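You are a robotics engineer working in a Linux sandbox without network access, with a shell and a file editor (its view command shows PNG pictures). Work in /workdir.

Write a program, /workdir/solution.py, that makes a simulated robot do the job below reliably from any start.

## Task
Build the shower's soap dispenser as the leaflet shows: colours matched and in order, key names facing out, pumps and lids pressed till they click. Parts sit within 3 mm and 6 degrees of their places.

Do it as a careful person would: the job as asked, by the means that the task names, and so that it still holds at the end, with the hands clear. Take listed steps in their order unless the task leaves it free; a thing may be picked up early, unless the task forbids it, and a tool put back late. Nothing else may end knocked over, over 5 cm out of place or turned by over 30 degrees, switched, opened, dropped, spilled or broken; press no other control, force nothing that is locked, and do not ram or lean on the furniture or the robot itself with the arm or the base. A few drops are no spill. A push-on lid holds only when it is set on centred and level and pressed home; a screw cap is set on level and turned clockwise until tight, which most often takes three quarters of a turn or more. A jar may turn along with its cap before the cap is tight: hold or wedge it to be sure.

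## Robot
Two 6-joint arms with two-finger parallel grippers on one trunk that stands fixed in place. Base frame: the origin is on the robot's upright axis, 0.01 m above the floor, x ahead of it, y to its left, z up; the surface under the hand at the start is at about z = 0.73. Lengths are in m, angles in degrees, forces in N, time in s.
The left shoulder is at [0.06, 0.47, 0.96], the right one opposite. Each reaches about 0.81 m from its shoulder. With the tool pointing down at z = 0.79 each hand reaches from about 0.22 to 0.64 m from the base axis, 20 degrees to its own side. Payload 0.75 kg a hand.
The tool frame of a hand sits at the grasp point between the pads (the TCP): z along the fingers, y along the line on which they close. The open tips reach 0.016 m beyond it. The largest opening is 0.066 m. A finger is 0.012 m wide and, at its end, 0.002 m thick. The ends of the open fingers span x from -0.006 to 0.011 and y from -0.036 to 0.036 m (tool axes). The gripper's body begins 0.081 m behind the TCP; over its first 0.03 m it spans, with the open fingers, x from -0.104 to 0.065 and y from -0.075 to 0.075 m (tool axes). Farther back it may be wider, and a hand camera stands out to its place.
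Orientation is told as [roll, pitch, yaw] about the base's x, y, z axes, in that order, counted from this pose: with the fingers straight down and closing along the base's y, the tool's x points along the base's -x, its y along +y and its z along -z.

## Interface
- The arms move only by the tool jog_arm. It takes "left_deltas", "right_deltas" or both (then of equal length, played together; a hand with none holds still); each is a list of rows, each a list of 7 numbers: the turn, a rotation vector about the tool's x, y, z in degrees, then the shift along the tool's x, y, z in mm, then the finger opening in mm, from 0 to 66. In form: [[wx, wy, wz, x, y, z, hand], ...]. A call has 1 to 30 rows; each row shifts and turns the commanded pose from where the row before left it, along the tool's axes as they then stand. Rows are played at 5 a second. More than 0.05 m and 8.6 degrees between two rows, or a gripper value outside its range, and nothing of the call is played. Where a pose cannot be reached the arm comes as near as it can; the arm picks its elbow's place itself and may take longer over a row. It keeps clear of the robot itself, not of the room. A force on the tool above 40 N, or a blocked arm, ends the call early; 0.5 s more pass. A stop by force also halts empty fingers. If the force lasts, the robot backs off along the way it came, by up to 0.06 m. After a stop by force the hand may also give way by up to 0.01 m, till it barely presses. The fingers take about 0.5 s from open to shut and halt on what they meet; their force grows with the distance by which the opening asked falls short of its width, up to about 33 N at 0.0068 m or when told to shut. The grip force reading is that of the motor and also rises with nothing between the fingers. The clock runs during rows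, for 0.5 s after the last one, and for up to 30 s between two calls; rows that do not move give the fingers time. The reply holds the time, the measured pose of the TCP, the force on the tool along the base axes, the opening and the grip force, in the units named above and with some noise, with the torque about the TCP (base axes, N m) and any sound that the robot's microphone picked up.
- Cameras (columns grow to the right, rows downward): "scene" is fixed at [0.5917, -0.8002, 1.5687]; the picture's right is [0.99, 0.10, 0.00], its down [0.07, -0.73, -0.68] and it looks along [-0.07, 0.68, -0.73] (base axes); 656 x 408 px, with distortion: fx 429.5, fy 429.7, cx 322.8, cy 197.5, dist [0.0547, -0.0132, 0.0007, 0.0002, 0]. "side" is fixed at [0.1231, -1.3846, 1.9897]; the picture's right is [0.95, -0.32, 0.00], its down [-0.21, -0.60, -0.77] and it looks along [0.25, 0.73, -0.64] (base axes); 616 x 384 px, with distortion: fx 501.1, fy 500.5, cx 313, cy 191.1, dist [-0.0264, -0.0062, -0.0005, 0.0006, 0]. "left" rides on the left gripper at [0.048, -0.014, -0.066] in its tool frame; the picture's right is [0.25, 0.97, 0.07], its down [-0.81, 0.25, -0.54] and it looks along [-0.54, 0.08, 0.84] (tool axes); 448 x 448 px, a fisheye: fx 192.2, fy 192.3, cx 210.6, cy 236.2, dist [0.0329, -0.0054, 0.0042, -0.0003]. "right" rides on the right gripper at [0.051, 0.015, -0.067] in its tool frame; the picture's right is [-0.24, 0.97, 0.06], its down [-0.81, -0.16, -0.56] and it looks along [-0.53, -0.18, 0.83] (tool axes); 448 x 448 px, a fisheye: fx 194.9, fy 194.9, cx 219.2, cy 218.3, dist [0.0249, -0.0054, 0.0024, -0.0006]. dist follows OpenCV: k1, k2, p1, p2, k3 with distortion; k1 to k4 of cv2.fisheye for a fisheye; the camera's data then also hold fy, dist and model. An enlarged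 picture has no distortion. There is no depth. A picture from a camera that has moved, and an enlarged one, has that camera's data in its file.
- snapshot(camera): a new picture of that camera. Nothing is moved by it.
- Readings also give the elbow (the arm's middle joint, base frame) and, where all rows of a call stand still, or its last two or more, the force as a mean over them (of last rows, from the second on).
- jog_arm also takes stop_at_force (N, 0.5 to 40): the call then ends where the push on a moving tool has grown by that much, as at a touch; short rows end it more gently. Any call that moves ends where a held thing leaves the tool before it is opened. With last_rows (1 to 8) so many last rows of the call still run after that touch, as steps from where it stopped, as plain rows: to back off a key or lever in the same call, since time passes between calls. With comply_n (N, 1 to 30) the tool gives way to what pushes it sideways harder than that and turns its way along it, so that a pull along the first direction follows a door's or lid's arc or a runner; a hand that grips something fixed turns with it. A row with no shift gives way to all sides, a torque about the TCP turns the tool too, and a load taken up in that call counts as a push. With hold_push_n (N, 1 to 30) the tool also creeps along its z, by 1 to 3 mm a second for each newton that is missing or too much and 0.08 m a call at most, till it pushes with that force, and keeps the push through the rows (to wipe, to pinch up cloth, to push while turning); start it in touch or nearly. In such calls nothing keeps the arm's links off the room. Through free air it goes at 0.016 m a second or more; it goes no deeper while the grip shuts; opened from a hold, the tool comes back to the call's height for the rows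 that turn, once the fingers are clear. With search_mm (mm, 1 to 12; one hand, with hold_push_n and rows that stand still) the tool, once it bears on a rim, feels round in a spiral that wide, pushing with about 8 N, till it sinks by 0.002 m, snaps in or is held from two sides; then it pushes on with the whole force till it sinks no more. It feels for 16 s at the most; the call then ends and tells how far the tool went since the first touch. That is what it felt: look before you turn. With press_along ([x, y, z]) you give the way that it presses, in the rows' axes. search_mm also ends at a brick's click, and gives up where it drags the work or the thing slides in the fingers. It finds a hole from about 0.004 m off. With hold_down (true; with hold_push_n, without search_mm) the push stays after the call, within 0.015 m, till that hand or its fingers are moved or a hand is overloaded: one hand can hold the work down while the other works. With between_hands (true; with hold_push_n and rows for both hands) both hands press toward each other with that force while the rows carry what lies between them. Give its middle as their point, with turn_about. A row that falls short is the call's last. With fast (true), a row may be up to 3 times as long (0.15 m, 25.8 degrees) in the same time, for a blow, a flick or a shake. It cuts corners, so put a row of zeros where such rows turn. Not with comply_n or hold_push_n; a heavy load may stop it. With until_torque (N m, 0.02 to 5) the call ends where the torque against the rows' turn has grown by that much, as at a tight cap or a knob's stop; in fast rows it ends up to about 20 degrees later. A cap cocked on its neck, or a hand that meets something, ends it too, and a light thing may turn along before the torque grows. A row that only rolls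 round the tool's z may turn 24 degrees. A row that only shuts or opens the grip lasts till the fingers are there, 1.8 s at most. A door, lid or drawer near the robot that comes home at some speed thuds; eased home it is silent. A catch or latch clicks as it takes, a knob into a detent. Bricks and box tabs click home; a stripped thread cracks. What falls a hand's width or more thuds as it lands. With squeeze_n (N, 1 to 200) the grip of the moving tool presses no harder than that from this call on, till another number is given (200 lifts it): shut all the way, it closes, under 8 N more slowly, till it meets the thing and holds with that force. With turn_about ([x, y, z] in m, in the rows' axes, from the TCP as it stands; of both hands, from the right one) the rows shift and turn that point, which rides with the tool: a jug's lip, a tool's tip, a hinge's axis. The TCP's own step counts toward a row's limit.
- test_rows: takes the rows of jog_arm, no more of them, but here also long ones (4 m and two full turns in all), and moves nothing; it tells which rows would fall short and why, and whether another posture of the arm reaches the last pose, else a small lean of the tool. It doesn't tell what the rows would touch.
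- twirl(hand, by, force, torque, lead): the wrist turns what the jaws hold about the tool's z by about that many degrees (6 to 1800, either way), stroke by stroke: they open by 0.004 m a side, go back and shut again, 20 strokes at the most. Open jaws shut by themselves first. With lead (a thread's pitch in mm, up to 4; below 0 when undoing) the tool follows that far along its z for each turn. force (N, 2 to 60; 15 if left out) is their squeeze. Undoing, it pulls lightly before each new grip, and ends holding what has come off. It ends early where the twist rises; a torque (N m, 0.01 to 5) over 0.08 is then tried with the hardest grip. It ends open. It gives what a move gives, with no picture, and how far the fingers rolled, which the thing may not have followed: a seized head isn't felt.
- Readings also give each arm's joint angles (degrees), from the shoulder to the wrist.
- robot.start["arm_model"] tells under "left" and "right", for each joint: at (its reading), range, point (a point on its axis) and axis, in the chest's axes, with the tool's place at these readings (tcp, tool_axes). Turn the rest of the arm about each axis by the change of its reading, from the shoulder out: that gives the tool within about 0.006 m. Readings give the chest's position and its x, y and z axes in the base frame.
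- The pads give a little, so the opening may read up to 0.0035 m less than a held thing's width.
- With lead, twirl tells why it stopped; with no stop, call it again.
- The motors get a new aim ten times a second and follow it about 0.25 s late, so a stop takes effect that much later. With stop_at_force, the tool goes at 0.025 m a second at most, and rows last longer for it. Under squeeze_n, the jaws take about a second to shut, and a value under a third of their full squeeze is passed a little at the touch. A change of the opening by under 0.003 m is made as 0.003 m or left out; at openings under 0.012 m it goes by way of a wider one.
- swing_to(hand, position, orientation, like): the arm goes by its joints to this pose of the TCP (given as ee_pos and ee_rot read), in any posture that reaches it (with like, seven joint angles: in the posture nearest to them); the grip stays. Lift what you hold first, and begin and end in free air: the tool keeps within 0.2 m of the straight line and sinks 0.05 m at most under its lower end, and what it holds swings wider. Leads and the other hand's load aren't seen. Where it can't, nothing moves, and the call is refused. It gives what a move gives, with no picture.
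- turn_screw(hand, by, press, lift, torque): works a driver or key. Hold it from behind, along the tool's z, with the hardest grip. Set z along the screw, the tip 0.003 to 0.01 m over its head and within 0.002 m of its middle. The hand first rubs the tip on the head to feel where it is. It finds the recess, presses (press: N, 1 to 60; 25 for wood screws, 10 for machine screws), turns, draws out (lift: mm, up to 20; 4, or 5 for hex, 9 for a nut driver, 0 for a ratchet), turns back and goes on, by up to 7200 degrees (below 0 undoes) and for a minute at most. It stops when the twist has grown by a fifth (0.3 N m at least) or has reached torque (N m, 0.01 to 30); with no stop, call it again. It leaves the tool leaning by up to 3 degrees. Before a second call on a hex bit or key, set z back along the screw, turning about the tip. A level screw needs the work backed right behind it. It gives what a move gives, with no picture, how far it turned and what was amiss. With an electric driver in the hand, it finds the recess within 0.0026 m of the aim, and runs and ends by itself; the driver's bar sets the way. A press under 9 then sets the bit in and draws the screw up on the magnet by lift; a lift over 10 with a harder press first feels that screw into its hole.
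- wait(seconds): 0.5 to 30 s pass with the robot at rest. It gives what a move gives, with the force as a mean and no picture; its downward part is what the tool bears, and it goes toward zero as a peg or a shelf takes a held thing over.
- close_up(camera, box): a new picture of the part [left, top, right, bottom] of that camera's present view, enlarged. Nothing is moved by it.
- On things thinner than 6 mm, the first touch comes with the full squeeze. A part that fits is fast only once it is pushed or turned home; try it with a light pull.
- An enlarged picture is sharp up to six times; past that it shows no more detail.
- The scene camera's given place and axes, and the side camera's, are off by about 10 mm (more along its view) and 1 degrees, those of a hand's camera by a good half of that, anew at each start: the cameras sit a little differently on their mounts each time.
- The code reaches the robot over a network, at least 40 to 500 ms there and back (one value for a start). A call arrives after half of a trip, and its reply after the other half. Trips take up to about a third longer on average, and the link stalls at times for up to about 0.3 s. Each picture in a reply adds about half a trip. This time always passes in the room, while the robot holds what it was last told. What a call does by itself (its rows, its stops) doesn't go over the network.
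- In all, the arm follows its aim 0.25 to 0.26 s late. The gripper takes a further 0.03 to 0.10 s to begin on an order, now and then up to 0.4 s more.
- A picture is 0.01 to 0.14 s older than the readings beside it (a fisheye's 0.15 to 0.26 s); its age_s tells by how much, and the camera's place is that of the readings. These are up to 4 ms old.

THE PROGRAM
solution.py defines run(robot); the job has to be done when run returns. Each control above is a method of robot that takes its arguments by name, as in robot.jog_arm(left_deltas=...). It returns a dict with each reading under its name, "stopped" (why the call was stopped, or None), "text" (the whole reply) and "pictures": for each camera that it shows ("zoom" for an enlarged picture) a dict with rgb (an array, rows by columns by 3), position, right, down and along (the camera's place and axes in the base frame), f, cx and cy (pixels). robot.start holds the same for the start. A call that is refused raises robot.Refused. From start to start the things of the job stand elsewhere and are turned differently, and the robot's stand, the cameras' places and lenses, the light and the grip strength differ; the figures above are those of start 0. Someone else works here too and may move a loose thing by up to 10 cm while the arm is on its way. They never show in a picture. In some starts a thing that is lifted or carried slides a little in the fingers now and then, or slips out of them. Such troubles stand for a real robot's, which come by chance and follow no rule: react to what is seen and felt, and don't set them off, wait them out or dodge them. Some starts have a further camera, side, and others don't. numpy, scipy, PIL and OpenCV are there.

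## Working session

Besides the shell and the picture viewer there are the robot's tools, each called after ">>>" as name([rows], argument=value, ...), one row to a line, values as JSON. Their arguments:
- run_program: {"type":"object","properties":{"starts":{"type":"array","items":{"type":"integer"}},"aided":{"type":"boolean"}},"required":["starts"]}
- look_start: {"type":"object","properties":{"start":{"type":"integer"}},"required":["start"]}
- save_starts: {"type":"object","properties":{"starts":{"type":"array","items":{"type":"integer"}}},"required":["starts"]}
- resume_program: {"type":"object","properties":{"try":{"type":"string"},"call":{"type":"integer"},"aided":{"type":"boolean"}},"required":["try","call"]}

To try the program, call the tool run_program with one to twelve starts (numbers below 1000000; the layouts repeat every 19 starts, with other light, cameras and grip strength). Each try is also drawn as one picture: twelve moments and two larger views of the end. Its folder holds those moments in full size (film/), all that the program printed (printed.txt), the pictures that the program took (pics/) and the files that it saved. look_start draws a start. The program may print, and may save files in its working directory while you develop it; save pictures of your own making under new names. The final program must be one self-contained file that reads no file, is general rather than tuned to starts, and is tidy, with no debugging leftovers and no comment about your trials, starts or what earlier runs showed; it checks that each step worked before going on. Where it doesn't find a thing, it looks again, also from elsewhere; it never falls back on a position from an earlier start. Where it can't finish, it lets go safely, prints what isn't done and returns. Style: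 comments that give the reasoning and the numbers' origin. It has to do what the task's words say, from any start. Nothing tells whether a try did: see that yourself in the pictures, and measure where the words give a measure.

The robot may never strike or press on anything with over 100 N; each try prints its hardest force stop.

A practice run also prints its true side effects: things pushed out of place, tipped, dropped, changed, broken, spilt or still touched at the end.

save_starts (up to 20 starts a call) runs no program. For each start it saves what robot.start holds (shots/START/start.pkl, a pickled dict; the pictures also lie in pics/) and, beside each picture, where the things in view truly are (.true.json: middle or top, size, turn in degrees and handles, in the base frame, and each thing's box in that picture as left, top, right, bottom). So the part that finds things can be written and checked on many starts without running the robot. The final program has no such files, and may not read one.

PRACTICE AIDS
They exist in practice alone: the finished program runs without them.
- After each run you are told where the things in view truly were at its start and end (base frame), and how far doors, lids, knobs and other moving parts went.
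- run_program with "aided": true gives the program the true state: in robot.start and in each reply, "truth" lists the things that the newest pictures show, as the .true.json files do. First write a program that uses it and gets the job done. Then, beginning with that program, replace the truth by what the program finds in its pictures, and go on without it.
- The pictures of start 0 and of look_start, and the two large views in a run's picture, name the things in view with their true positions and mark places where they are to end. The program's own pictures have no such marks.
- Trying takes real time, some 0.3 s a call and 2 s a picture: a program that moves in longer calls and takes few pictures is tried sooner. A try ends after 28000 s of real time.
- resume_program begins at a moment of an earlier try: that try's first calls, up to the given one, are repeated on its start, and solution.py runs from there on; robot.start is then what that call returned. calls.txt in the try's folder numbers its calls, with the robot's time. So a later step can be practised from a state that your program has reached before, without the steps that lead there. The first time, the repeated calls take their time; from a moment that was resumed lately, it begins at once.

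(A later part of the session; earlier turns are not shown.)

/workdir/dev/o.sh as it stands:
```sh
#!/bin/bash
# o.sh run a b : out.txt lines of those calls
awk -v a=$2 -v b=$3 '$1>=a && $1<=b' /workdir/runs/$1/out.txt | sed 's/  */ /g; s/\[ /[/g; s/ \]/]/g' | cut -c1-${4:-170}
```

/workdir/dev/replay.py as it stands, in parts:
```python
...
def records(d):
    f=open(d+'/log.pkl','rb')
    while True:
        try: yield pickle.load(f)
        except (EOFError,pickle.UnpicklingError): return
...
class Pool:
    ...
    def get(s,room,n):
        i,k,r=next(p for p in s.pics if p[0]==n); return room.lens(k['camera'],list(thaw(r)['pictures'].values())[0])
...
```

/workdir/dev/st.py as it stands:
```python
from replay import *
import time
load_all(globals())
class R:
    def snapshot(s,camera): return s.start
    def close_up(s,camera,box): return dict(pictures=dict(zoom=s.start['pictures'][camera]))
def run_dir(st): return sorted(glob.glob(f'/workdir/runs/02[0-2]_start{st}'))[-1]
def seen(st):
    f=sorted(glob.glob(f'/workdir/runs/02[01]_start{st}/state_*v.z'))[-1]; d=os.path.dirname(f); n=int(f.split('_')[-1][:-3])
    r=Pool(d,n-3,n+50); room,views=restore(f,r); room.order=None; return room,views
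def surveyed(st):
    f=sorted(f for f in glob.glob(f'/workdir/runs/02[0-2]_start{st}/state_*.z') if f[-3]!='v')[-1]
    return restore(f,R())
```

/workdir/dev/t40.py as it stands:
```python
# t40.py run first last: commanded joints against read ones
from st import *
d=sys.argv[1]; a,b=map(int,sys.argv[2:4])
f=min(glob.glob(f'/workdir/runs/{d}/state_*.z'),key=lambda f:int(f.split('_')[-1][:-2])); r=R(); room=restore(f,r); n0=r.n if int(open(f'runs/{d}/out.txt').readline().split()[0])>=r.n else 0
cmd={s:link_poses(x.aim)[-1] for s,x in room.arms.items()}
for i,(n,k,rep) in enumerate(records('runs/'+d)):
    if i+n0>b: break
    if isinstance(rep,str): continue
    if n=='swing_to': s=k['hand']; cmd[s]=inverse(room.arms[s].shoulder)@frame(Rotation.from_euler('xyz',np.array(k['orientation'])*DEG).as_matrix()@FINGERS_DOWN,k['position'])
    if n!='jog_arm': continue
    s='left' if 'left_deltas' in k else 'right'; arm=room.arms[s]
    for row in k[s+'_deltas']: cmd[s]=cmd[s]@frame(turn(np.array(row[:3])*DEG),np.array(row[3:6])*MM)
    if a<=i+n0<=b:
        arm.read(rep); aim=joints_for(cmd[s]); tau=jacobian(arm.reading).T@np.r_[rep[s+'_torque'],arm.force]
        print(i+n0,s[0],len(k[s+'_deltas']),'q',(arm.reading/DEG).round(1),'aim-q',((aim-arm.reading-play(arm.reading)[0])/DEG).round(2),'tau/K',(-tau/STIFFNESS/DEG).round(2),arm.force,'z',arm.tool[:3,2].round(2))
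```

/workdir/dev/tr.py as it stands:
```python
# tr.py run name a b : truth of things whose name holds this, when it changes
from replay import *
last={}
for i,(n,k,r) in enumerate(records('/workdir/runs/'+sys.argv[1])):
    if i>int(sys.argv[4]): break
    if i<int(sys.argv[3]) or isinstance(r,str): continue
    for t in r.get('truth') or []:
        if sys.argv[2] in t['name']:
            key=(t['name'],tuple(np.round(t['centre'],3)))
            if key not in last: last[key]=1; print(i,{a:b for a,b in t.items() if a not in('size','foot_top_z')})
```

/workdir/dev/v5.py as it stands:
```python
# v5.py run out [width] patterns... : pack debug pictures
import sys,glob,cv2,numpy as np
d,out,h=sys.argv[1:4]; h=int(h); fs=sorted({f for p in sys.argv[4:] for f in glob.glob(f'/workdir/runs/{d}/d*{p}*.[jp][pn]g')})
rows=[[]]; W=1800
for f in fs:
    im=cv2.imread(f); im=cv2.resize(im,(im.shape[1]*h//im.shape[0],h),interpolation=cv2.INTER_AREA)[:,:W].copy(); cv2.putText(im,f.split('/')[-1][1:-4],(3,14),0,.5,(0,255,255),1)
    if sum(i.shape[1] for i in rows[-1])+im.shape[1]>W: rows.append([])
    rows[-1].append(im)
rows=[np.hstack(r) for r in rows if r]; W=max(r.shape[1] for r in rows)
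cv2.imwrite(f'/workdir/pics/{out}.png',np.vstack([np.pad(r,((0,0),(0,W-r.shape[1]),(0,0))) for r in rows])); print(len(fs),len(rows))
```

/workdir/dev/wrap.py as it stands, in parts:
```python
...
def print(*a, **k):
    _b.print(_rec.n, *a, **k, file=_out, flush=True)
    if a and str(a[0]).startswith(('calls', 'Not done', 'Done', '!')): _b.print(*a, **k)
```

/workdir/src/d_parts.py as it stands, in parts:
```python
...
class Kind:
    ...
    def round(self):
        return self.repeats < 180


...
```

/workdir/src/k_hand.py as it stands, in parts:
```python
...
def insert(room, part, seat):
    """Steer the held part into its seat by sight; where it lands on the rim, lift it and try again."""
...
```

>>> run_program(starts=[120,121,122,123,124,125,126,127], aided=true)

```text
start 120: the program ran to its end; ended at 3526 s after 1911 calls; force stops 0; side effects: none; picture: runs/030_start120/film.png
truly, at the start (base frame, m): check valve middle [0.323, 0.225, 0.751], turned -108.0 degrees; green push key middle [0.501, -0.363, 0.758], turned 142.0 degrees; green soap tank middle [0.554, 0.189, 0.783], turned 91.0 degrees; filling strainer middle [0.418, 0.105, 0.757], turned 115.0 degrees; check valve middle [0.394, -0.315, 0.751], turned -33.0 degrees; orange push key middle [0.319, -0.483, 0.758], turned 176.0 degrees; orange soap tank middle [0.629, 0.053, 0.783], turned 179.0 degrees; filling strainer middle [0.518, -0.539, 0.757], turned 131.0 degrees; check valve middle [0.404, 0.334, 0.751], turned 42.0 degrees; purple push key middle [0.557, -0.437, 0.758], turned -110.0 degrees; purple soap tank middle [0.627, -0.076, 0.783], turned 171.0 degrees; filling strainer middle [0.556, 0.371, 0.757], turned -85.0 degrees; lock bar middle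 [0.37, -0.102, 0.746], turned 90.0 degrees; soap pump middle [0.584, -0.326, 0.758], turned -79.0 degrees; green tank lid middle [0.476, -0.228, 0.753], turned 54.0 degrees; soap pump middle [0.487, -0.484, 0.758], turned -8.0 degrees
truly, at the end (base frame, m): green push key middle [0.471, 0.026, 0.797], turned -89.0 degrees; green soap tank middle [0.509, 0.026, 0.852], turned 61.0 degrees; orange push key middle [0.472, -0.048, 0.797], turned -90.0 degrees; orange soap tank middle [0.509, -0.048, 0.852], turned -121.0 degrees; filling strainer middle [0.51, -0.122, 0.894], turned -151.0 degrees; purple push key middle [0.472, -0.122, 0.797], turned -90.0 degrees; purple soap tank middle [0.51, -0.122, 0.852], turned 170.0 degrees; lock bar middle [0.37, -0.102, 0.746], turned 90.0 degrees; soap pump middle [0.509, -0.048, 0.795], turned 180.0 degrees; green tank lid middle [0.509, 0.026, 0.901], turned 4.0 degrees; soap pump middle [0.51, -0.122, 0.795], turned 149.0 degrees; orange tank lid middle [0.509, -0.048, 0.901], turned -163.0 degrees; soap pump middle [0.509, 0.027, 0.795], turned -127.0 degrees; purple tank lid middle [0.553, -0.538, 0.753], turned -20.0 degrees
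! Setback: EMULATED slip of orange key at [  1. -38.  68.] 574
! Setback: EMULATED slip of purple key at [203. -68. 131.] 654
! Setback: the purple key has slipped out of the fingers 655
! Setback: EMULATED slip of purple lid at [-169. -149.   48.] 1153
! Setback: the purple lid has slipped out of the fingers 1154
! Setback: the purple lid does not go into its seat 1427
! Setback: EMULATED slip of purple lid at [177.  44. 218.] 1462
! Setback: the purple lid has slipped out of the fingers 1463
! Setback: EMULATED slip of purple lid at [402.  50.  31.] 1578
! Setback: no way was found to bring the purple lid to its seat 1751
! Setback: no way was found to bring the purple lid to its seat 1908
Not done, since no way was found to bring the purple lid to its seat. Steps left: lid, bar.
calls 1911 wall 3136 in calls 2619 cpu 307 clock 3526 MB 276

start 121: the program ran to its end; ended at 3089 s after 1453 calls; force stops 0; side effects: none; picture: runs/030_start121/film.png
truly, at the start (base frame, m): check valve middle [0.345, 0.15, 0.758], turned 109.0 degrees; green push key middle [0.371, 0.034, 0.765], turned -70.0 degrees; green soap tank middle [0.535, 0.282, 0.79], turned -22.0 degrees; filling strainer middle [0.579, -0.152, 0.764], turned -21.0 degrees; check valve middle [0.302, -0.247, 0.758], turned -33.0 degrees; orange push key middle [0.631, 0.268, 0.765], turned -3.0 degrees; orange soap tank middle [0.536, 0.589, 0.79], turned -3.0 degrees; filling strainer middle [0.446, 0.475, 0.764], turned 149.0 degrees; check valve middle [0.345, 0.447, 0.758], turned 18.0 degrees; purple push key middle [0.515, -0.127, 0.765], turned -84.0 degrees; purple soap tank middle [0.715, 0.567, 0.79], turned -11.0 degrees; filling strainer middle [0.418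, 0.073, 0.764], turned -65.0 degrees; lock bar middle [0.289, 0.216, 0.753], turned 82.0 degrees; soap pump middle [0.717, 0.411, 0.765], turned 135.0 degrees; green tank lid middle [0.325, -0.165, 0.76], turned -108.0 degrees; soap pump middle [0.532, 0.393, 0.765], turned -65.0 degrees
truly, at the end (base frame, m): green push key middle [0.417, 0.307, 0.804], turned -94.0 degrees; green soap tank middle [0.455, 0.304, 0.86], turned -65.0 degrees; filling strainer middle [0.446, 0.155, 0.901], turned 6.0 degrees; orange push key middle [0.412, 0.232, 0.804], turned -94.0 degrees; orange soap tank middle [0.45, 0.23, 0.86], turned -77.0 degrees; filling strainer middle [0.451, 0.23, 0.901], turned 106.0 degrees; purple push key middle [0.408, 0.157, 0.804], turned -93.0 degrees; purple soap tank middle [0.446, 0.155, 0.86], turned -75.0 degrees; filling strainer middle [0.456, 0.304, 0.901], turned 1.0 degrees; lock bar middle [0.45, 0.229, 0.931], turned 87.0 degrees; soap pump middle [0.45, 0.23, 0.802], turned 164.0 degrees; green tank lid middle [0.455, 0.304, 0.909], turned -101.0 degrees; soap pump middle [0.455, 0.304, 0.802], turned -144.0 degrees; orange tank lid middle [0.45, 0.23, 0.909], turned 152.0 degrees; soap pump middle [0.446, 0.155, 0.802], turned 157.0 degrees; purple tank lid middle [0.446, 0.155, 0.909], turned -45.0 degrees
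! Setback: EMULATED slip of grey pump at [292. -40.  56.] 201
! Setback: the grey pump has slipped out of the fingers 202
! Setback: EMULATED slip of grey pump at [-197.  255.   47.] 350
! Setback: the grey pump has slipped out of the fingers 351
! Setback: EMULATED slip of green key at [147. -66. 173.] 599
! Setback: the green key has slipped out of the fingers 600
! Setback: the green key could not be carried anywhere in that grip 648
! Setback: EMULATED slip of green key at [246. -59.  47.] 728
! Setback: the green key has slipped out of the fingers 729
! Setback: EMULATED slip of grey strainer at [372. 151. 137.] 1085
! Setback: the grey strainer has slipped out of the fingers 1086
! Setback: the grey strainer is not where it was 1112
! Setback: the fingers shut to 46 mm, which does not fit the grey strainer 1141
! Setback: the grey strainer is not where it was 1146
! Setback: the grey strainer is not where it was 1168
Done: the dispenser is built.
calls 1453 wall 2576 in calls 2025 cpu 304 clock 3089 MB 282

start 122: the program ran to its end; ended at 3434 s after 1560 calls; force stops 0; side effects: none; picture: runs/030_start122/film.png
truly, at the start (base frame, m): check valve middle [0.501, 0.177, 0.755], turned 99.0 degrees; green push key middle [0.572, -0.269, 0.762], turned 65.0 degrees; green soap tank middle [0.677, 0.023, 0.789], turned 98.0 degrees; filling strainer middle [0.623, -0.165, 0.761], turned -169.0 degrees; check valve middle [0.423, -0.089, 0.755], turned 77.0 degrees; orange push key middle [0.412, -0.279, 0.762], turned -61.0 degrees; orange soap tank middle [0.558, 0.48, 0.789], turned -177.0 degrees; filling strainer middle [0.379, 0.357, 0.761], turned -163.0 degrees; check valve middle [0.519, -0.368, 0.755], turned 75.0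 degrees; purple push key middle [0.663, 0.182, 0.762], turned -86.0 degrees; purple soap tank middle [0.599, 0.294, 0.789], turned -174.0 degrees; filling strainer middle [0.692, -0.207, 0.761], turned 90.0 degrees; lock bar middle [0.376, 0.157, 0.749], turned -85.0 degrees; soap pump middle [0.679, -0.077, 0.762], turned -19.0 degrees; green tank lid middle [0.501, 0.433, 0.757], turned 148.0 degrees; soap pump middle [0.532, -0.542, 0.762], turned -168.0 degrees
truly, at the end (base frame, m): check valve middle [0.501, 0.177, 0.755], turned 99.0 degrees; green push key middle [0.572, -0.269, 0.762], turned 65.0 degrees; green soap tank middle [0.368, -0.174, 0.789], turned 64.0 degrees; filling strainer middle [0.623, -0.165, 0.761], turned -169.0 degrees; check valve middle [0.423, -0.089, 0.755], turned 77.0 degrees; orange push key middle [0.412, -0.279, 0.762], turned -61.0 degrees; orange soap tank middle [0.558, 0.48, 0.789], turned -177.0 degrees; filling strainer middle [0.379, 0.357, 0.761], turned -163.0 degrees; check valve middle [0.519, -0.368, 0.755], turned 75.0 degrees; purple push key middle [0.663, 0.182, 0.762], turned -86.0 degrees; purple soap tank middle [0.599, 0.294, 0.789], turned -174.0 degrees; filling strainer middle [0.692, -0.207, 0.761], turned 90.0 degrees; lock bar middle [0.376, 0.157, 0.749], turned -85.0 degrees; soap pump middle [0.547, 0.07, 0.802], turned -129.0 degrees; green tank lid middle [0.501, 0.433, 0.757], turned 148.0 degrees; soap pump middle [0.535, -0.088, 0.802], turned 164.0 degrees
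! Setback: EMULATED slip of grey pump at [ 463. -103.   51.] 222
! Setback: the grey pump has slipped out of the fingers 223
! Setback: EMULATED slip of grey pump at [463.  -5.  62.] 363
! Setback: the grey pump has slipped out of the fingers 364
! Setback: no further pump is to be seen 562
! Setback: no further pump is to be seen 756
! Setback: no further pump is to be seen 951
! Setback: no further pump is to be seen 1150
! Setback: no further pump is to be seen 1336
! Setback: no further pump is to be seen 1557
Not done, since no further pump is to be seen. Steps left: pump, valve, key, tank, strainer, lid, bar.
calls 1560 wall 2475 in calls 1950 cpu 358 clock 3434 MB 270

start 123: the program ran to its end; ended at 3574 s after 1863 calls; force stops 1, the hardest at 51 N; side effects: none; picture: runs/030_start123/film.png
truly, at the start (base frame, m): check valve middle [0.555, -0.181, 0.75], turned -29.0 degrees; green push key middle [0.449, 0.326, 0.757], turned 133.0 degrees; green soap tank middle [0.651, 0.248, 0.784], turned 129.0 degrees; filling strainer middle [0.55, -0.459, 0.756], turned 35.0 degrees; check valve middle [0.472, 0.392, 0.75], turned 41.0 degrees; orange push key middle [0.485, -0.246, 0.757], turned 137.0 degrees; orange soap tank middle [0.592, -0.042, 0.784], turned -45.0 degrees; filling strainer middle [0.621, -0.303, 0.756], turned 1.0 degrees; check valve middle [0.413, -0.292, 0.75], turned -4.0 degrees; purple push key middle [0.529, -0.31, 0.757], turned -20.0 degrees; purple soap tank middle [0.685, 0.364, 0.784], turned 95.0 degrees; filling strainer middle [0.54, 0.469, 0.756], turned 60.0 degrees; lock bar middle [0.384, -0.081, 0.745], turned -112.0 degrees; soap pump middle [0.609, 0.031, 0.757], turned 121.0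 degrees; green tank lid middle [0.494, 0.209, 0.752], turned 55.0 degrees; soap pump middle [0.476, -0.43, 0.757], turned 145.0 degrees
truly, at the end (base frame, m): 
! Setback: the left arm was stopped: out of reach 176
! Setback: EMULATED slip of grey pump at [410.  26.  45.] 271
! Setback: the grey pump has slipped out of the fingers 272
! Setback: EMULATED slip of grey strainer at [-490.  -41.  138.] 925
! Setback: the grey strainer has slipped out of the fingers 926
! Setback: EMULATED slip of grey strainer at [-281.   43.  206.] 964
! Setback: the grey strainer has slipped out of the fingers 965
! Setback: EMULATED slip of purple lid at [496. -79.  39.] 1226
! Setback: the purple lid has slipped out of the fingers 1227
! Setback: the purple lid does not go into its seat 1552
! Setback: the purple lid could not be carried anywhere in that grip 1559
! Setback: EMULATED slip of purple lid at [ 78.  -1. 214.] 1599
! Setback: the purple lid has slipped out of the fingers 1600
! Setback: the purple lid does not go into its seat 1833
! Setback: the right arm was stopped: stopped in row 10 (right hand): the force on the tool passed its limit at 51 N (the readings are from after the stop); the commanded pose is now the measured one 1846
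Not done, since the right arm was stopped: stopped in row 10 (right hand): the force on the tool passed its limit at 51 N (the readings are from after the stop); the commanded pose is now the measured one. Steps left: lid, bar.
calls 1863 wall 3358 in calls 2783 cpu 320 clock 3574 MB 276

start 124: the program ran to its end; ended at 3915 s after 1972 calls; force stops 0; side effects: none; picture: runs/030_start124/film.png
truly, at the start (base frame, m): check valve middle [0.579, 0.067, 0.748], turned -127.0 degrees; green push key middle [0.689, 0.678, 0.754], turned -6.0 degrees; green soap tank middle [0.631, 0.348, 0.781], turned -104.0 degrees; filling strainer middle [0.641, 0.262, 0.754], turned -105.0 degrees; check valve middle [0.417, 0.045, 0.748], turned 90.0 degrees; orange push key middle [0.436, 0.39, 0.754], turned -122.0 degrees; orange soap tank middle [0.425, 0.701, 0.781], turned 13.0 degrees; filling strainer middle [0.352, 0.431, 0.754], turned -33.0 degrees; check valve middle [0.305, 0.041, 0.748], turned -17.0 degrees; purple push key middle [0.568, 0.687, 0.754], turned 15.0 degrees; purple soap tank middle [0.53, 0.52, 0.781], turned -12.0 degrees; filling strainer middle [0.482, 0.016, 0.754], turned -36.0 degrees; lock bar middle [0.352, 0.246, 0.742], turned -96.0 degrees; soap pump middle [0.468, -0.091, 0.754], turned -57.0 degrees; green tank lid middle [0.448, 0.53, 0.75], turned 76.0 degrees; soap pump middle [0.612, 0.129, 0.754], turned -103.0 degrees
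truly, at the end (base frame, m): check valve middle [0.579, 0.067, 0.748], turned -127.0 degrees; green push key middle [0.689, 0.678, 0.754], turned -6.0 degrees; green soap tank middle [0.631, 0.348, 0.781], turned -104.0 degrees; filling strainer middle [0.641, 0.262, 0.754], turned -105.0 degrees; check valve middle [0.417, 0.045, 0.748], turned 90.0 degrees; orange push key middle [0.436, 0.39, 0.754], turned -122.0 degrees; orange soap tank middle [0.425, 0.701, 0.781], turned 13.0 degrees; filling strainer middle [0.352, 0.431, 0.754], turned -33.0 degrees; check valve middle [0.305, 0.041, 0.748], turned -17.0 degrees; purple push key middle [0.568, 0.687, 0.754], turned 15.0 degrees; purple soap tank middle [0.53, 0.52, 0.781], turned -12.0 degrees; filling strainer middle [0.482, 0.016, 0.754], turned -36.0 degrees; lock bar middle [0.352, 0.246, 0.742], turned -96.0 degrees; soap pump middle [0.493, 0.299, 0.801], turned -149.0 degrees; green tank lid middle [0.448, 0.53, 0.75], turned 76.0 degrees; soap pump middle [0.483, 0.225, 0.793], turned -157.0 degrees
! Setback: EMULATED slip of grey pump at [-77.  -0. 129.] 257
! Setback: the grey pump has slipped out of the fingers 258
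! Setback: no further pump is to be seen 697
! Setback: no further pump is to be seen 882
! Setback: no further pump is to be seen 1066
! Setback: no further pump is to be seen 1242
! Setback: no further pump is to be seen 1425
! Setback: no further pump is to be seen 1611
! Setback: no further pump is to be seen 1789
! Setback: no further pump is to be seen 1969
Not done, since no further pump is to be seen. Steps left: pump, valve, key, tank, strainer, lid, bar.
calls 1972 wall 3126 in calls 2230 cpu 616 clock 3915 MB 296

start 125: the program ran to its end; ended at 1858 s after 875 calls; force stops 0; side effects: station valve2 was dropped, not set down; picture: runs/030_start125/film.png
truly, at the start (base frame, m): check valve middle [0.473, -0.017, 0.753], turned 161.0 degrees; green push key middle [0.47, 0.687, 0.759], turned -66.0 degrees; green soap tank middle [0.632, 0.697, 0.786], turned -68.0 degrees; filling strainer middle [0.344, 0.202, 0.759], turned 113.0 degrees; check valve middle [0.384, 0.077, 0.753], turned 89.0 degrees; orange push key middle [0.522, 0.465, 0.759], turned -150.0 degrees; orange soap tank middle [0.252, 0.672, 0.786], turned 151.0 degrees; filling strainer middle [0.36, -0.272, 0.759], turned 48.0 degrees; check valve middle [0.29, -0.163, 0.753], turned 86.0 degrees; purple push key middle [0.62, 0.057, 0.759], turned -150.0 degrees; purple soap tank middle [0.638, 0.452, 0.786], turned 48.0 degrees; filling strainer middle [0.45, 0.548, 0.759], turned -117.0 degrees; lock bar middle [0.6, 0.27, 0.747], turned 104.0 degrees; soap pump middle [0.35, 0.116, 0.759], turned 33.0 degrees; green tank lid middle [0.349, 0.46, 0.755], turned 87.0 degrees; soap pump middle [0.589, 0.612, 0.759], turned -55.0 degrees
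truly, at the end (base frame, m): check valve middle [0.47, 0.314, 0.803], turned 118.0 degrees; green push key middle [0.47, 0.687, 0.759], turned -66.0 degrees; green soap tank middle [0.632, 0.697, 0.786], turned -68.0 degrees; filling strainer middle [0.344, 0.202, 0.759], turned 113.0 degrees; check valve middle [0.245, 0.14, 0.751], turned 68.0 degrees; orange push key middle [0.522, 0.465, 0.759], turned -150.0 degrees; orange soap tank middle [0.252, 0.672, 0.786], turned 151.0 degrees; filling strainer middle [0.36, -0.272, 0.759], turned 48.0 degrees; check valve middle [0.458, 0.187, 0.826], turned 98.0 degrees; purple push key middle [0.62, 0.057, 0.759], turned -150.0 degrees; purple soap tank middle [0.638, 0.452, 0.786], turned 48.0 degrees; filling strainer middle [0.45, 0.548, 0.759], turned -117.0 degrees; lock bar middle [0.6, 0.27, 0.747], turned 104.0 degrees; soap pump middle [0.452, 0.34, 0.798], turned -149.0 degrees; green tank lid middle [0.349, 0.46, 0.755], turned 87.0 degrees; soap pump middle [0.455, 0.264, 0.798], turned -146.0 degrees
! Setback: EMULATED slip of blue valve at [225.  65. 169.] 358
! Setback: the blue valve has slipped out of the fingers 359
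! Setback: EMULATED slip of blue valve at [ 418. -179.   29.] 397
! Setback: the blue valve has slipped out of the fingers 398
! Setback: the right arm cannot go straight on from here 515
! Setback: the left arm was stopped: stopped in row 13 (left hand): the held thing left the tool; the commanded pose is now the measured one 550
! Setback: the blue valve has slipped out of the fingers 551
! Setback: EMULATED slip of blue valve at [ 99. -62. 174.] 661
! Setback: the blue valve has slipped out of the fingers 662
! Setback: no further valve is to be seen 738
! Setback: no further valve is to be seen 808
! Setback: no further valve is to be seen 875
Not done, since no further valve is to be seen. Steps left: valve, key, tank, strainer, lid, bar.
calls 875 wall 1638 in calls 1171 cpu 216 clock 1858 MB 279

start 126: the program ran to its end; ended at 2468 s after 1300 calls; force stops 0; side effects: none; picture: runs/030_start126/film.png
truly, at the start (base frame, m): check valve middle [0.515, -0.041, 0.755], turned -124.0 degrees; green push key middle [0.333, 0.438, 0.761], turned -160.0 degrees; green soap tank middle [0.59, 0.284, 0.787], turned 153.0 degrees; filling strainer middle [0.527, 0.764, 0.76], turned 54.0 degrees; check valve middle [0.364, -0.122, 0.755], turned -118.0 degrees; orange push key middle [0.37, 0.055, 0.761], turned -162.0 degrees; orange soap tank middle [0.34, 0.765, 0.787], turned 142.0 degrees; filling strainer middle [0.493, 0.081, 0.76], turned -71.0 degrees; check valve middle [0.525, -0.171, 0.755], turned -175.0 degrees; purple push key middle [0.395, 0.581, 0.761], turned -4.0 degrees; purple soap tank middle [0.616, 0.386, 0.787], turned 148.0 degrees; filling strainer middle [0.441, -0.04, 0.76], turned 10.0 degrees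; lock bar middle [0.309, 0.249, 0.749], turned 79.0 degrees; soap pump middle [0.288, -0.107, 0.761], turned -155.0 degrees; green tank lid middle [0.581, 0.09, 0.756], turned 30.0 degrees; soap pump middle [0.477, 0.499, 0.761], turned -163.0 degrees
truly, at the end (base frame, m): green push key middle [0.424, 0.369, 0.8], turned -91.0 degrees; green soap tank middle [0.462, 0.369, 0.855], turned 112.0 degrees; filling strainer middle [0.462, 0.368, 0.897], turned -37.0 degrees; orange push key middle [0.422, 0.295, 0.8], turned -91.0 degrees; orange soap tank middle [0.46, 0.294, 0.855], turned 31.0 degrees; filling strainer middle [0.692, -0.048, 0.76], turned 167.0 degrees; purple push key middle [0.42, 0.221, 0.8], turned -91.0 degrees; purple soap tank middle [0.458, 0.22, 0.855], turned 106.0 degrees; filling strainer middle [0.459, 0.219, 0.897], turned 29.0 degrees; lock bar middle [0.513, 0.676, 0.749], turned -172.0 degrees; soap pump middle [0.458, 0.22, 0.798], turned -116.0 degrees; green tank lid middle [0.581, 0.09, 0.756], turned 30.0 degrees; soap pump middle [0.46, 0.294, 0.798], turned -161.0 degrees; orange tank lid middle [0.545, 0.205, 0.756], turned -164.0 degrees; soap pump middle [0.462, 0.368, 0.798], turned -164.0 degrees; purple tank lid middle [0.636, 0.571, 0.756], turned -144.0 degrees
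! Setback: EMULATED slip of grey pump at [ 404. -161.   59.] 238
! Setback: the grey pump has slipped out of the fingers 239
! Setback: EMULATED slip of grey pump at [ 66.  -3. 107.] 293
! Setback: the grey pump has slipped out of the fingers 294
! Setback: the grey pump sits 7.2 mm and 0 degrees off 439
! Setback: EMULATED slip of blue valve at [413.  34. 127.] 807
! Setback: the blue valve has slipped out of the fingers 808
! Setback: the grey strainer does not show clearly between the fingers 1244
! Setback: EMULATED slip of grey strainer at [122.  22. 271.] 1276
! Setback: the grey strainer has slipped out of the fingers 1277
! Setback: no way was found to bring the grey strainer to its seat 1297
! Setback: no way was found to bring the grey strainer to its seat 1297
! Setback: no way was found to bring the grey strainer to its seat 1297
! Setback: no way was found to bring the grey strainer to its seat 1297
! Setback: no way was found to bring the grey strainer to its seat 1297
Not done, since no way was found to bring the grey strainer to its seat. Steps left: strainer, lid, bar.
calls 1300 wall 2132 in calls 1654 cpu 241 clock 2468 MB 286

start 127: the program ran to its end; ended at 2820 s after 1307 calls; force stops 0; side effects: none; picture: runs/030_start127/film.png
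truly, at the start (base frame, m): check valve middle [0.562, 0.359, 0.756], turned 14.0 degrees; green push key middle [0.678, 0.34, 0.762], turned 110.0 degrees; green soap tank middle [0.603, 0.274, 0.789], turned 96.0 degrees; filling strainer middle [0.57, -0.209, 0.762], turned 119.0 degrees; check valve middle [0.431, -0.06, 0.756], turned 25.0 degrees; orange push key middle [0.322, -0.181, 0.762], turned 77.0 degrees; orange soap tank middle [0.39, 0.496, 0.789], turned 37.0 degrees; filling strainer middle [0.612, 0.18, 0.762], turned -84.0 degrees; check valve middle [0.547, -0.099, 0.756], turned 150.0 degrees; purple push key middle [0.357, 0.695, 0.762], turned 148.0 degrees; purple soap tank middle [0.546, 0.441, 0.789], turned 55.0 degrees; filling strainer middle [0.621, 0.553, 0.762], turned 45.0 degrees; lock bar middle [0.342, 0.195, 0.75], turned 77.0 degrees; soap pump middle [0.356, -0.109, 0.762], turned -92.0 degrees; green tank lid middle [0.72, 0.487, 0.758], turned 168.0 degrees; soap pump middle [0.583, 0.052, 0.762], turned 90.0 degrees
truly, at the end (base frame, m): 
! Setback: the blue valve is not where it was 422
! Setback: EMULATED slip of orange tank at [-267. -105.  167.] 840
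! Setback: the orange tank has slipped out of the fingers 841
! Setback: the orange tank does not show in its seat 892
! Setback: no further tank is to be seen 996
! Setback: no further tank is to be seen 1073
! Setback: no further tank is to be seen 1157
! Setback: no further tank is to be seen 1231
! Setback: no further tank is to be seen 1307
Not done, since no further tank is to be seen. Steps left: tank, strainer, lid, bar.
calls 1307 wall 2301 in calls 1750 cpu 278 clock 2818 MB 274
```

```bash
cd /workdir && python3 dev/tr.py 030_start122 pump 360 420 | tail -4; echo; python3 dev/tr.py 030_start124 pump 255 300 | tail -5; dev/o.sh 030_start124 255 300 | grep -v identify | head; echo; python3 dev/tr.py 030_start127 "orange soap" 838 900 | awk 'NR<6||NR%8==0'; dev/o.sh 030_start127 840 895 | grep -v -e lower; python3 dev/v5.py 030_start127 a1 300 '08[5-9]?_'; python3 dev/v5.py 030_start120 a2 300 '11[6-9]?_' '120?_';  python3 dev/v5.py 030_start124 a3 300 '02[6-7]?_'
```

```text
360 {'name': 'soap pump', 'centre': [0.547, 0.07, 0.802], 'yaw': -129.0, 'tilt': 0}
360 {'name': 'soap pump', 'centre': [0.535, -0.088, 0.802], 'yaw': 164.0, 'tilt': 0}

255 {'name': 'soap pump', 'centre': [0.493, 0.299, 0.801], 'yaw': -149.0, 'tilt': 79}
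255 {'name': 'soap pump', 'centre': [0.612, 0.129, 0.754], 'yaw': -103.0, 'tilt': 90}
257 ! Setback: EMULATED slip of grey pump at [-77. -0. 129.] 257
258 ! Setback: the grey pump has slipped out of the fingers 258
276 best fit grey pump [0.28 0.37 0.33 0.31 0.36 0.34 0.28] [-16.2 -18.6 9.8 18.6 -6.9 6.5]

838 {'name': 'orange soap tank', 'centre': [0.296, 0.464, 0.768], 'yaw': 108.0, 'tilt': 91}
868 {'name': 'orange soap tank', 'centre': [0.296, 0.465, 0.768], 'yaw': 106.0, 'tilt': 90}
869 {'name': 'orange soap tank', 'centre': [0.299, 0.465, 0.815], 'yaw': 106.0, 'tilt': 90}
870 {'name': 'orange soap tank', 'centre': [0.298, 0.465, 0.816], 'yaw': 105.0, 'tilt': 90}
871 {'name': 'orange soap tank', 'centre': [0.452, 0.471, 0.968], 'yaw': -146.0, 'tilt': 148}
875 {'name': 'orange soap tank', 'centre': [0.478, 0.222, 0.899], 'yaw': 163.0, 'tilt': 179}
887 {'name': 'orange soap tank', 'centre': [0.48, 0.224, 0.861], 'yaw': 163.0, 'tilt': 180}
840 ! Setback: EMULATED slip of orange tank at [-267. -105. 167.] 840
841 ! Setback: the orange tank has slipped out of the fingers 841
859 identify orange 0.97 [0.326 0.471 0.74] ['left', 'scene'] [(0.58, 'tank', 106), (0.52, 'tank', 106), (0.51, 'tank', -73), (0.45, 'tank', -73)]
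859 plan orange tank 4.7 moves 1 left grip 29 [0.1 2.7]
865 orange tank found [-0.5 0. 0. -0.1 0.6 0.3] 0.64
868 grip [-0.6 -0.4 0.] [-0. -0.4 -0. -1.1 -0.5 -0.1] -2.1
878 look [0.7 -0.3 0. 0. 1. 44.] moved [0.1 0.3 0.1 0. 0.2 0.2] [0.63, 0.47] 0.82
878 best fit orange tank [0.51 0.59 0.6 0.6 0.5 0.52 0.57] [0.5 0.4 0.9 -0.4 0.7 -6.5]
881 look [-0. -0.2 -0. 0.6 0.2 29.4] moved [-0.2 -0.3 0.2 0.1 -0.1 -0.3] [0.58, 0.53] 0.84
881 best fit orange tank [0.57 0.58 0.58 0.52 0.49 0.58 0.57] [0. 0.1 -0.3 -0.1 -0. 0.]
884 over [0.3 0.4 0.3 -0. 0.2 13.8]
892 look [-0. -0.1 -0. 0.9 -3. -1.2] moved [0.1 -0. 0. 3.1 0.7 -1.2] [0.34, 0.36] 0.85
892 best fit orange tank [0.35 0.4 0.33 0.34 0.36 0.33 0.35] [4.7 3.2 -9.3 -0.5 0.9 9.7]
892 ! Setback: the orange tank does not show in its seat 892
7 3
5 2
1 1
```

View /workdir/pics/a1.png

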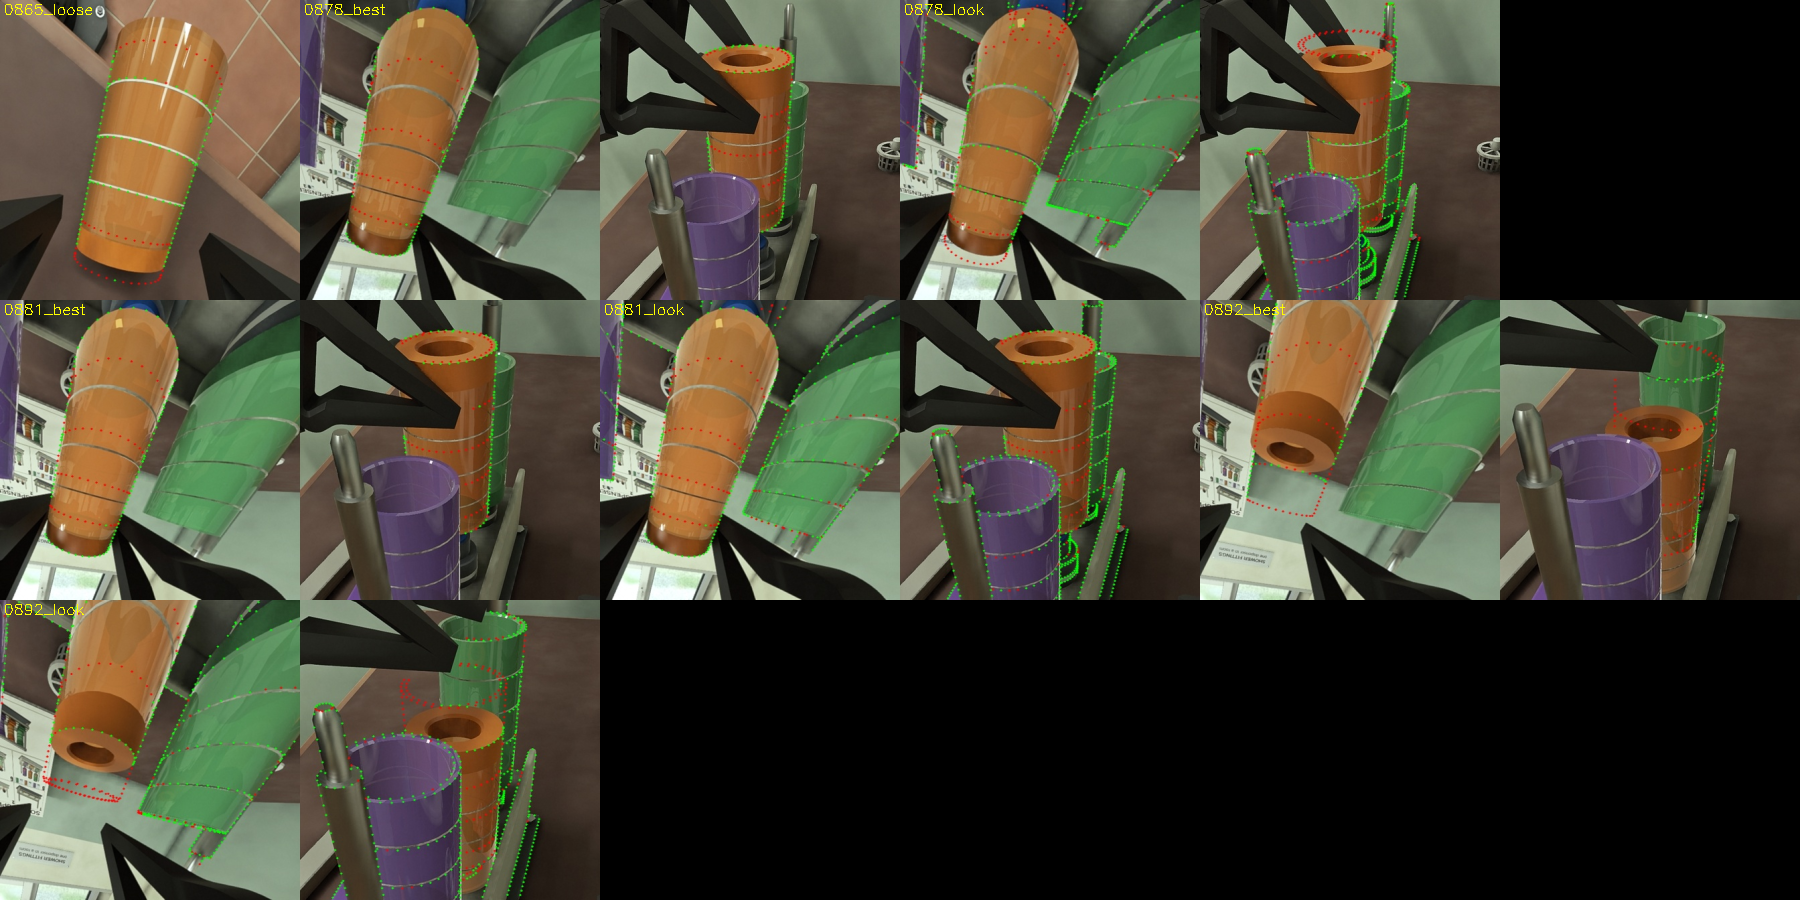

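View /workdir/pics/a2.png

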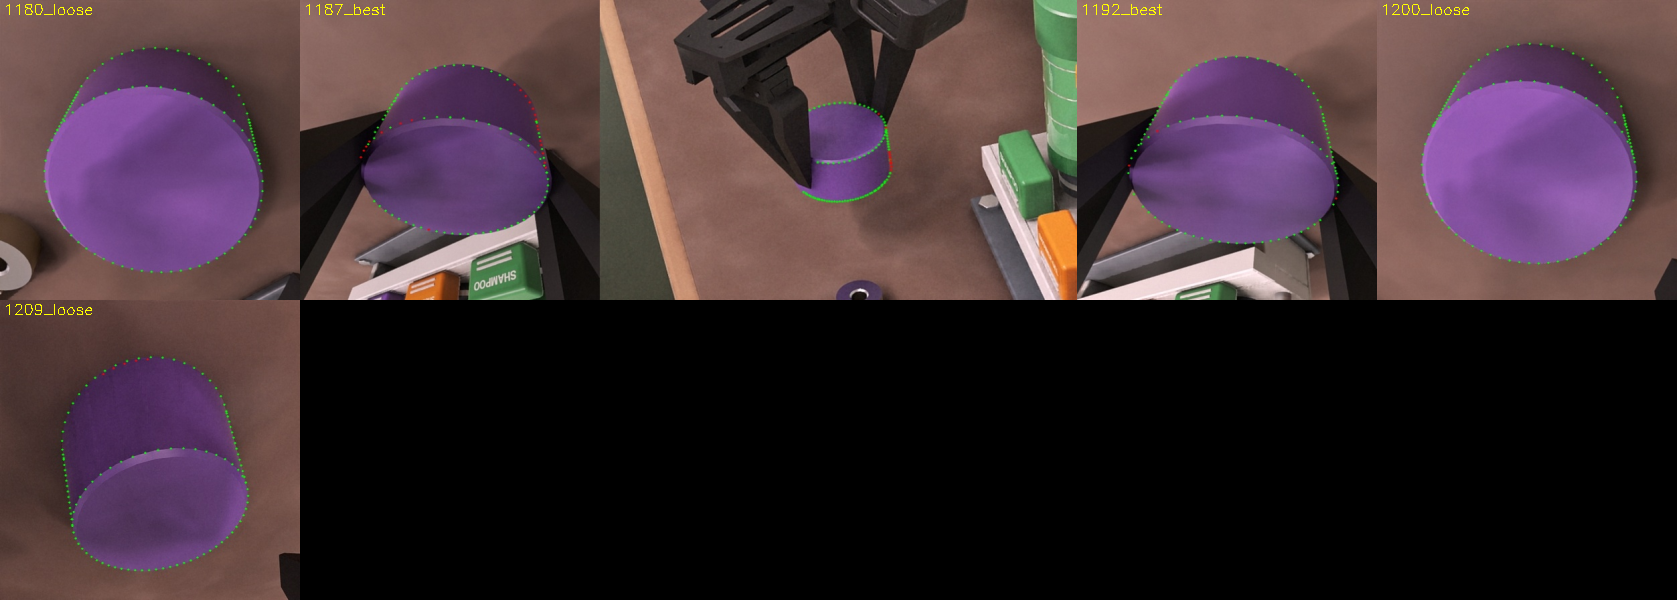

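View /workdir/pics/a3.png

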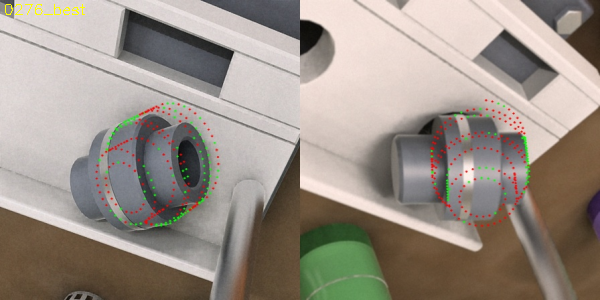

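```bash
cd /workdir && dev/o.sh 030_start123 160 215 260| grep -v -e identify -e pale; python3 dev/t40.py 030_start123 172 178 | cut -c1-110; echo; dev/o.sh 030_start123 1830 1863 200 | grep -v "stops so far"; echo; dev/o.sh 030_start125 495 552 | grep -v identify
```

```text
161 adjust 0.84 [0.15 0.25 0.27 0.38 0.39 0.41] [array([-0.001, 0.003, 0.002, 0.001, -0.002, -0.002, 0.]), array([-0.004, 0.011, 0.001, 0.002, 0.001, -0.002, 0.])]
161 plan grey pump 16.5 moves 2 left grip 38 [9.3 0.6]
169 grey pump found [0.5 0.2 0. 0.1 0. 1.3] 0.86
176 ! Setback: the left arm was stopped: out of reach 176
176 plan orange tank 5.7 moves 2 right grip 33 [0.7 0.3]
188 orange tank found [-0.1 0.3 -0. 1.8 0.7 -0.2] 0.84
200 grip [1.3 0.9 1.3] [-0.1 0.4 -0.1 1.6 1.1 1.4] -0.5
208 best fit orange tank [0.91 0.93 0.91 0.91 0.9 0.9 0.9] [0.2 1.2 7.4 -1.1 0.4 -0.4]
210 lower [0. -0. -0.1 0.1 0.1 -0.3] [-0.3 0.2 4.4]
211 lower [0.1 -0.3 0.1 1. 0.4 -0.3] [-2. -0.3 7.7]
215 plan grey pump 44.3 moves 2 left grip 38 [36.5 1.3]
172 l 5 q [ -33.    81.9   23.3  -29.6   46.7 -167.4] aim-q [-0.24  1.34 -0.42 -0.43  0.05  0.06] tau/K [-0.12
173 l 3 q [ -32.8   81.7   24.9  -31.1   45.5 -166.8] aim-q [ 0.11  1.35 -0.37  0.81  0.75 -0.18] tau/K [-1.44
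174 l 3 q [ -32.8   81.8   23.9  -29.6   46.9 -167.5] aim-q [-0.4   1.45 -1.04 -0.07  0.17 -0.22] tau/K [ 0.76
175 l 3 q [ -32.8   81.8   24.   -29.7   46.8 -167.5] aim-q [-0.49  2.01 -2.39  0.67  1.01 -0.92] tau/K [-0.8 
178 l 30 q [ -17.    61.4   35.4  -39.4   18.1 -159.7] aim-q [-0.42 -1.28  1.33 -0.6  -0.73  0.88] tau/K [-1.9

1830 over [-1.2 -0.5 -0.4 1.2 -3.2 24.5]
1831 lower [-0.9 -0.3 -0. 3.7 -1.6 11.6] [-0.8 1.9 18.3]
1832 lower [-0.8 -0.3 0.1 3.6 -2.1 11.6] [-4.5 -0.7 15.8]
1833 ! Setback: the purple lid does not go into its seat 1833
1835 plan purple lid 43.3 moves 2 right grip 36 [0. 38.9]
1844 best fit purple lid [0.41 0.71 0.6 0.59 0.84 0.55 0.58] [8.1 29.6 -4.3 -1.3 1.7 14.6]
1845 TEXT stopped in row 10 (right hand): the force on the tool passed its limit at 51 N (the readings are from after the stop); the commanded pose is now the measured one
1846 ! Setback: the right arm was stopped: stopped in row 10 (right hand): the force on the tool passed its limit at 51 N (the readings are from after the stop); the commanded pose is now the measured
1846 Not done, since the right arm was stopped: stopped in row 10 (right hand): the force on the tool passed its limit at 51 N (the readings are from after the stop); the commanded pose is now the mea
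1849 lower [0. 0.1 -0.1 0.4 -0.9 -5.5] [-6.4 0.9 1.9]
1850 lower [0.1 -0. 0. 2.6 -0.4 -11.8] [-0.1 -0.3 2.4]
1851 lower [0.1 -0.1 0. 2.1 -2.4 -17.4] [-6.2 -0.7 2.8]
1852 lower [0.3 -0.1 -0. 3.9 -1.7 -23.] [0.6 -0.1 0.5]
1853 lower [0.6 -0.4 0.1 6.7 -0.6 -29.6] [-2.7 0.4 2.8]
1854 lower [-0.3 0.4 -0.3 3.8 -5.2 -34.4] [-2.4 -0.1 1.4]
1855 lower [0.1 0.3 0. 7.1 -3.6 -39.9] [0.7 0.4 1.8]
1856 lower [0.3 -0.4 0.1 9.6 -2.8 -45.5] [-1.7 -0.6 3.6]
1857 lower [0.3 -0.3 -0.1 7.6 -5. -46.] [-12. -0.1 11.3]
1863 calls 1863 wall 3358 in calls 2783 cpu 320 clock 3574 MB 276

496 plan blue valve 7.8 moves 2 right grip 6 [2.2 0.8]
503 blue valve found [-0.2 0. 0. 0.2 2.1 1.9] 0.78
508 grip [0.2 -0.9 0.5] [0.6 -0.1 -0.3 0.1 -1.3 0.4] -1.1
515 best fit blue valve [0.64 0.65 0.61 0.68 0.64 0.67 0.61] [2.9 -2.1 -5.6 0.1 0.3 -0.4]
515 ! Setback: the right arm cannot go straight on from here 515
517 plan blue valve 5.7 moves 2 right grip 36 [0. 0.6]
523 best fit blue valve [0.69 0.64 0.7 0.7 0.74 0.74 0.61] [0.1 -0.8 -0. 0.4 -0.5 -0.8]
525 lower [-0. -0. 0.2 0.9 0.4 1.5] [-7. -7.6 8.7]
526 lower [0.4 0.2 -0.7 -3.7 2.1 -0.1] [-5.6 -6.6 6.9]
530 plan blue valve 2.8 moves 1 left grip 4 [0.3 0.5]
540 blue valve found [-0.2 0.1 0. -0.3 0.2 1.2] 0.91
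545 grip [-0.3 -0.1 -0.] [0.1 -0.1 -0. -0.5 0.1 0.1] -1.1
549 TEXT heard: thud
549 TEXT stopped in row 13 (left hand): the held thing left the tool; the commanded pose is now the measured one
550 ! Setback: the left arm was stopped: stopped in row 13 (left hand): the held thing left the tool; the commanded pose is now the measured one 550
551 ! Setback: the blue valve has slipped out of the fingers 551
```

```bash
cd /workdir && python3 dev/tr.py 030_start125 valve 540 560; python3 - <<'EOF'
import sys; sys.path.insert(0,'dev')
from replay import *
for i,(n,k,r) in enumerate(records('runs/030_start125')):
    if 544<=i<=551: print(i,n,len(k.get('left_deltas',[])),r['clock'],r['left_ee_pos'],r['left_ee_rot'],r['left_grip_width'],r['left_grip_force'])
    if i==549: print(np.round(k['left_deltas'],0)[:15].astype(int).tolist())
    if i>551: break
EOF
python3 dev/v5.py 030_start125 a1 300 0503 0515 0523 0530 0540
```

```text
540 {'name': 'check valve', 'centre': [0.385, 0.007, 0.752], 'yaw': -128.0, 'tilt': 65}
540 {'name': 'check valve', 'centre': [0.384, 0.077, 0.753], 'yaw': 89.0, 'tilt': 0}
540 {'name': 'check valve', 'centre': [0.458, 0.187, 0.826], 'yaw': 98.0, 'tilt': 0}
545 {'name': 'check valve', 'centre': [0.385, 0.008, 0.752], 'yaw': -129.0, 'tilt': 65}
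546 {'name': 'check valve', 'centre': [0.384, 0.009, 0.798], 'yaw': -128.0, 'tilt': 66}
548 {'name': 'check valve', 'centre': [0.473, 0.182, 0.963], 'yaw': -163.0, 'tilt': 43}
549 {'name': 'check valve', 'centre': [0.47, 0.314, 0.803], 'yaw': 118.0, 'tilt': 0}
544 jog_arm 4 1170.4 [0.373, 0.0078, 0.7692] [1.3, -26.7, -24.2] 0.0236 0.0
545 jog_arm 5 1172.0 [0.3728, 0.0077, 0.7692] [1.2, -26.6, -24.2] 0.0118 22.9
546 jog_arm 9 1174.5 [0.3726, 0.0093, 0.8156] [1.3, -26.6, -24.0] 0.0118 23.1
547 swing_to 0 1176.2 [0.3726, 0.0093, 0.8156] [1.3, -26.6, -24.0] 0.0118 23.5
548 jog_arm 30 1182.8 [0.4687, 0.1812, 0.9828] [9.5, -3.2, -46.0] 0.0118 22.7
549 jog_arm 15 1186.5 [0.4599, 0.3174, 0.891] [4.2, 37.0, -64.9] 0.0 17.7
[[-1, 3, 2, 8, 7, 11, 0], [-1, 3, 2, 8, 6, 11, 0], [-1, 3, 2, 8, 6, 11, 0], [0, 3, 2, 8, 5, 11, 0], [0, 3, 2, 8, 5, 11, 0], [0, 3, 2, 8, 4, 11, 0], [0, 3, 2, 7, 4, 11, 0], [0, 3, 2, 7, 3, 11, 0], [0, 3, 2, 7, 3, 11, 0], [0, 3, 2, 7, 3, 11, 0], [1, 3, 2, 6, 2, 11, 0], [1, 3, 2, 6, 2, 10, 0], [1, 3, 2, 6, 2, 10, 0], [0, 0, 0, 0, 0, 0, 0], [0, 0, 0, 0, 0, 0, 0]]
550 swing_to 0 1187.4 [0.4597, 0.3175, 0.8911] [4.1, 37.0, -64.9] 0.0 18.0
551 wait 0 1189.2 [0.4596, 0.3171, 0.8908] [4.0, 36.9, -64.9] 0.0 18.2
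5 1
```

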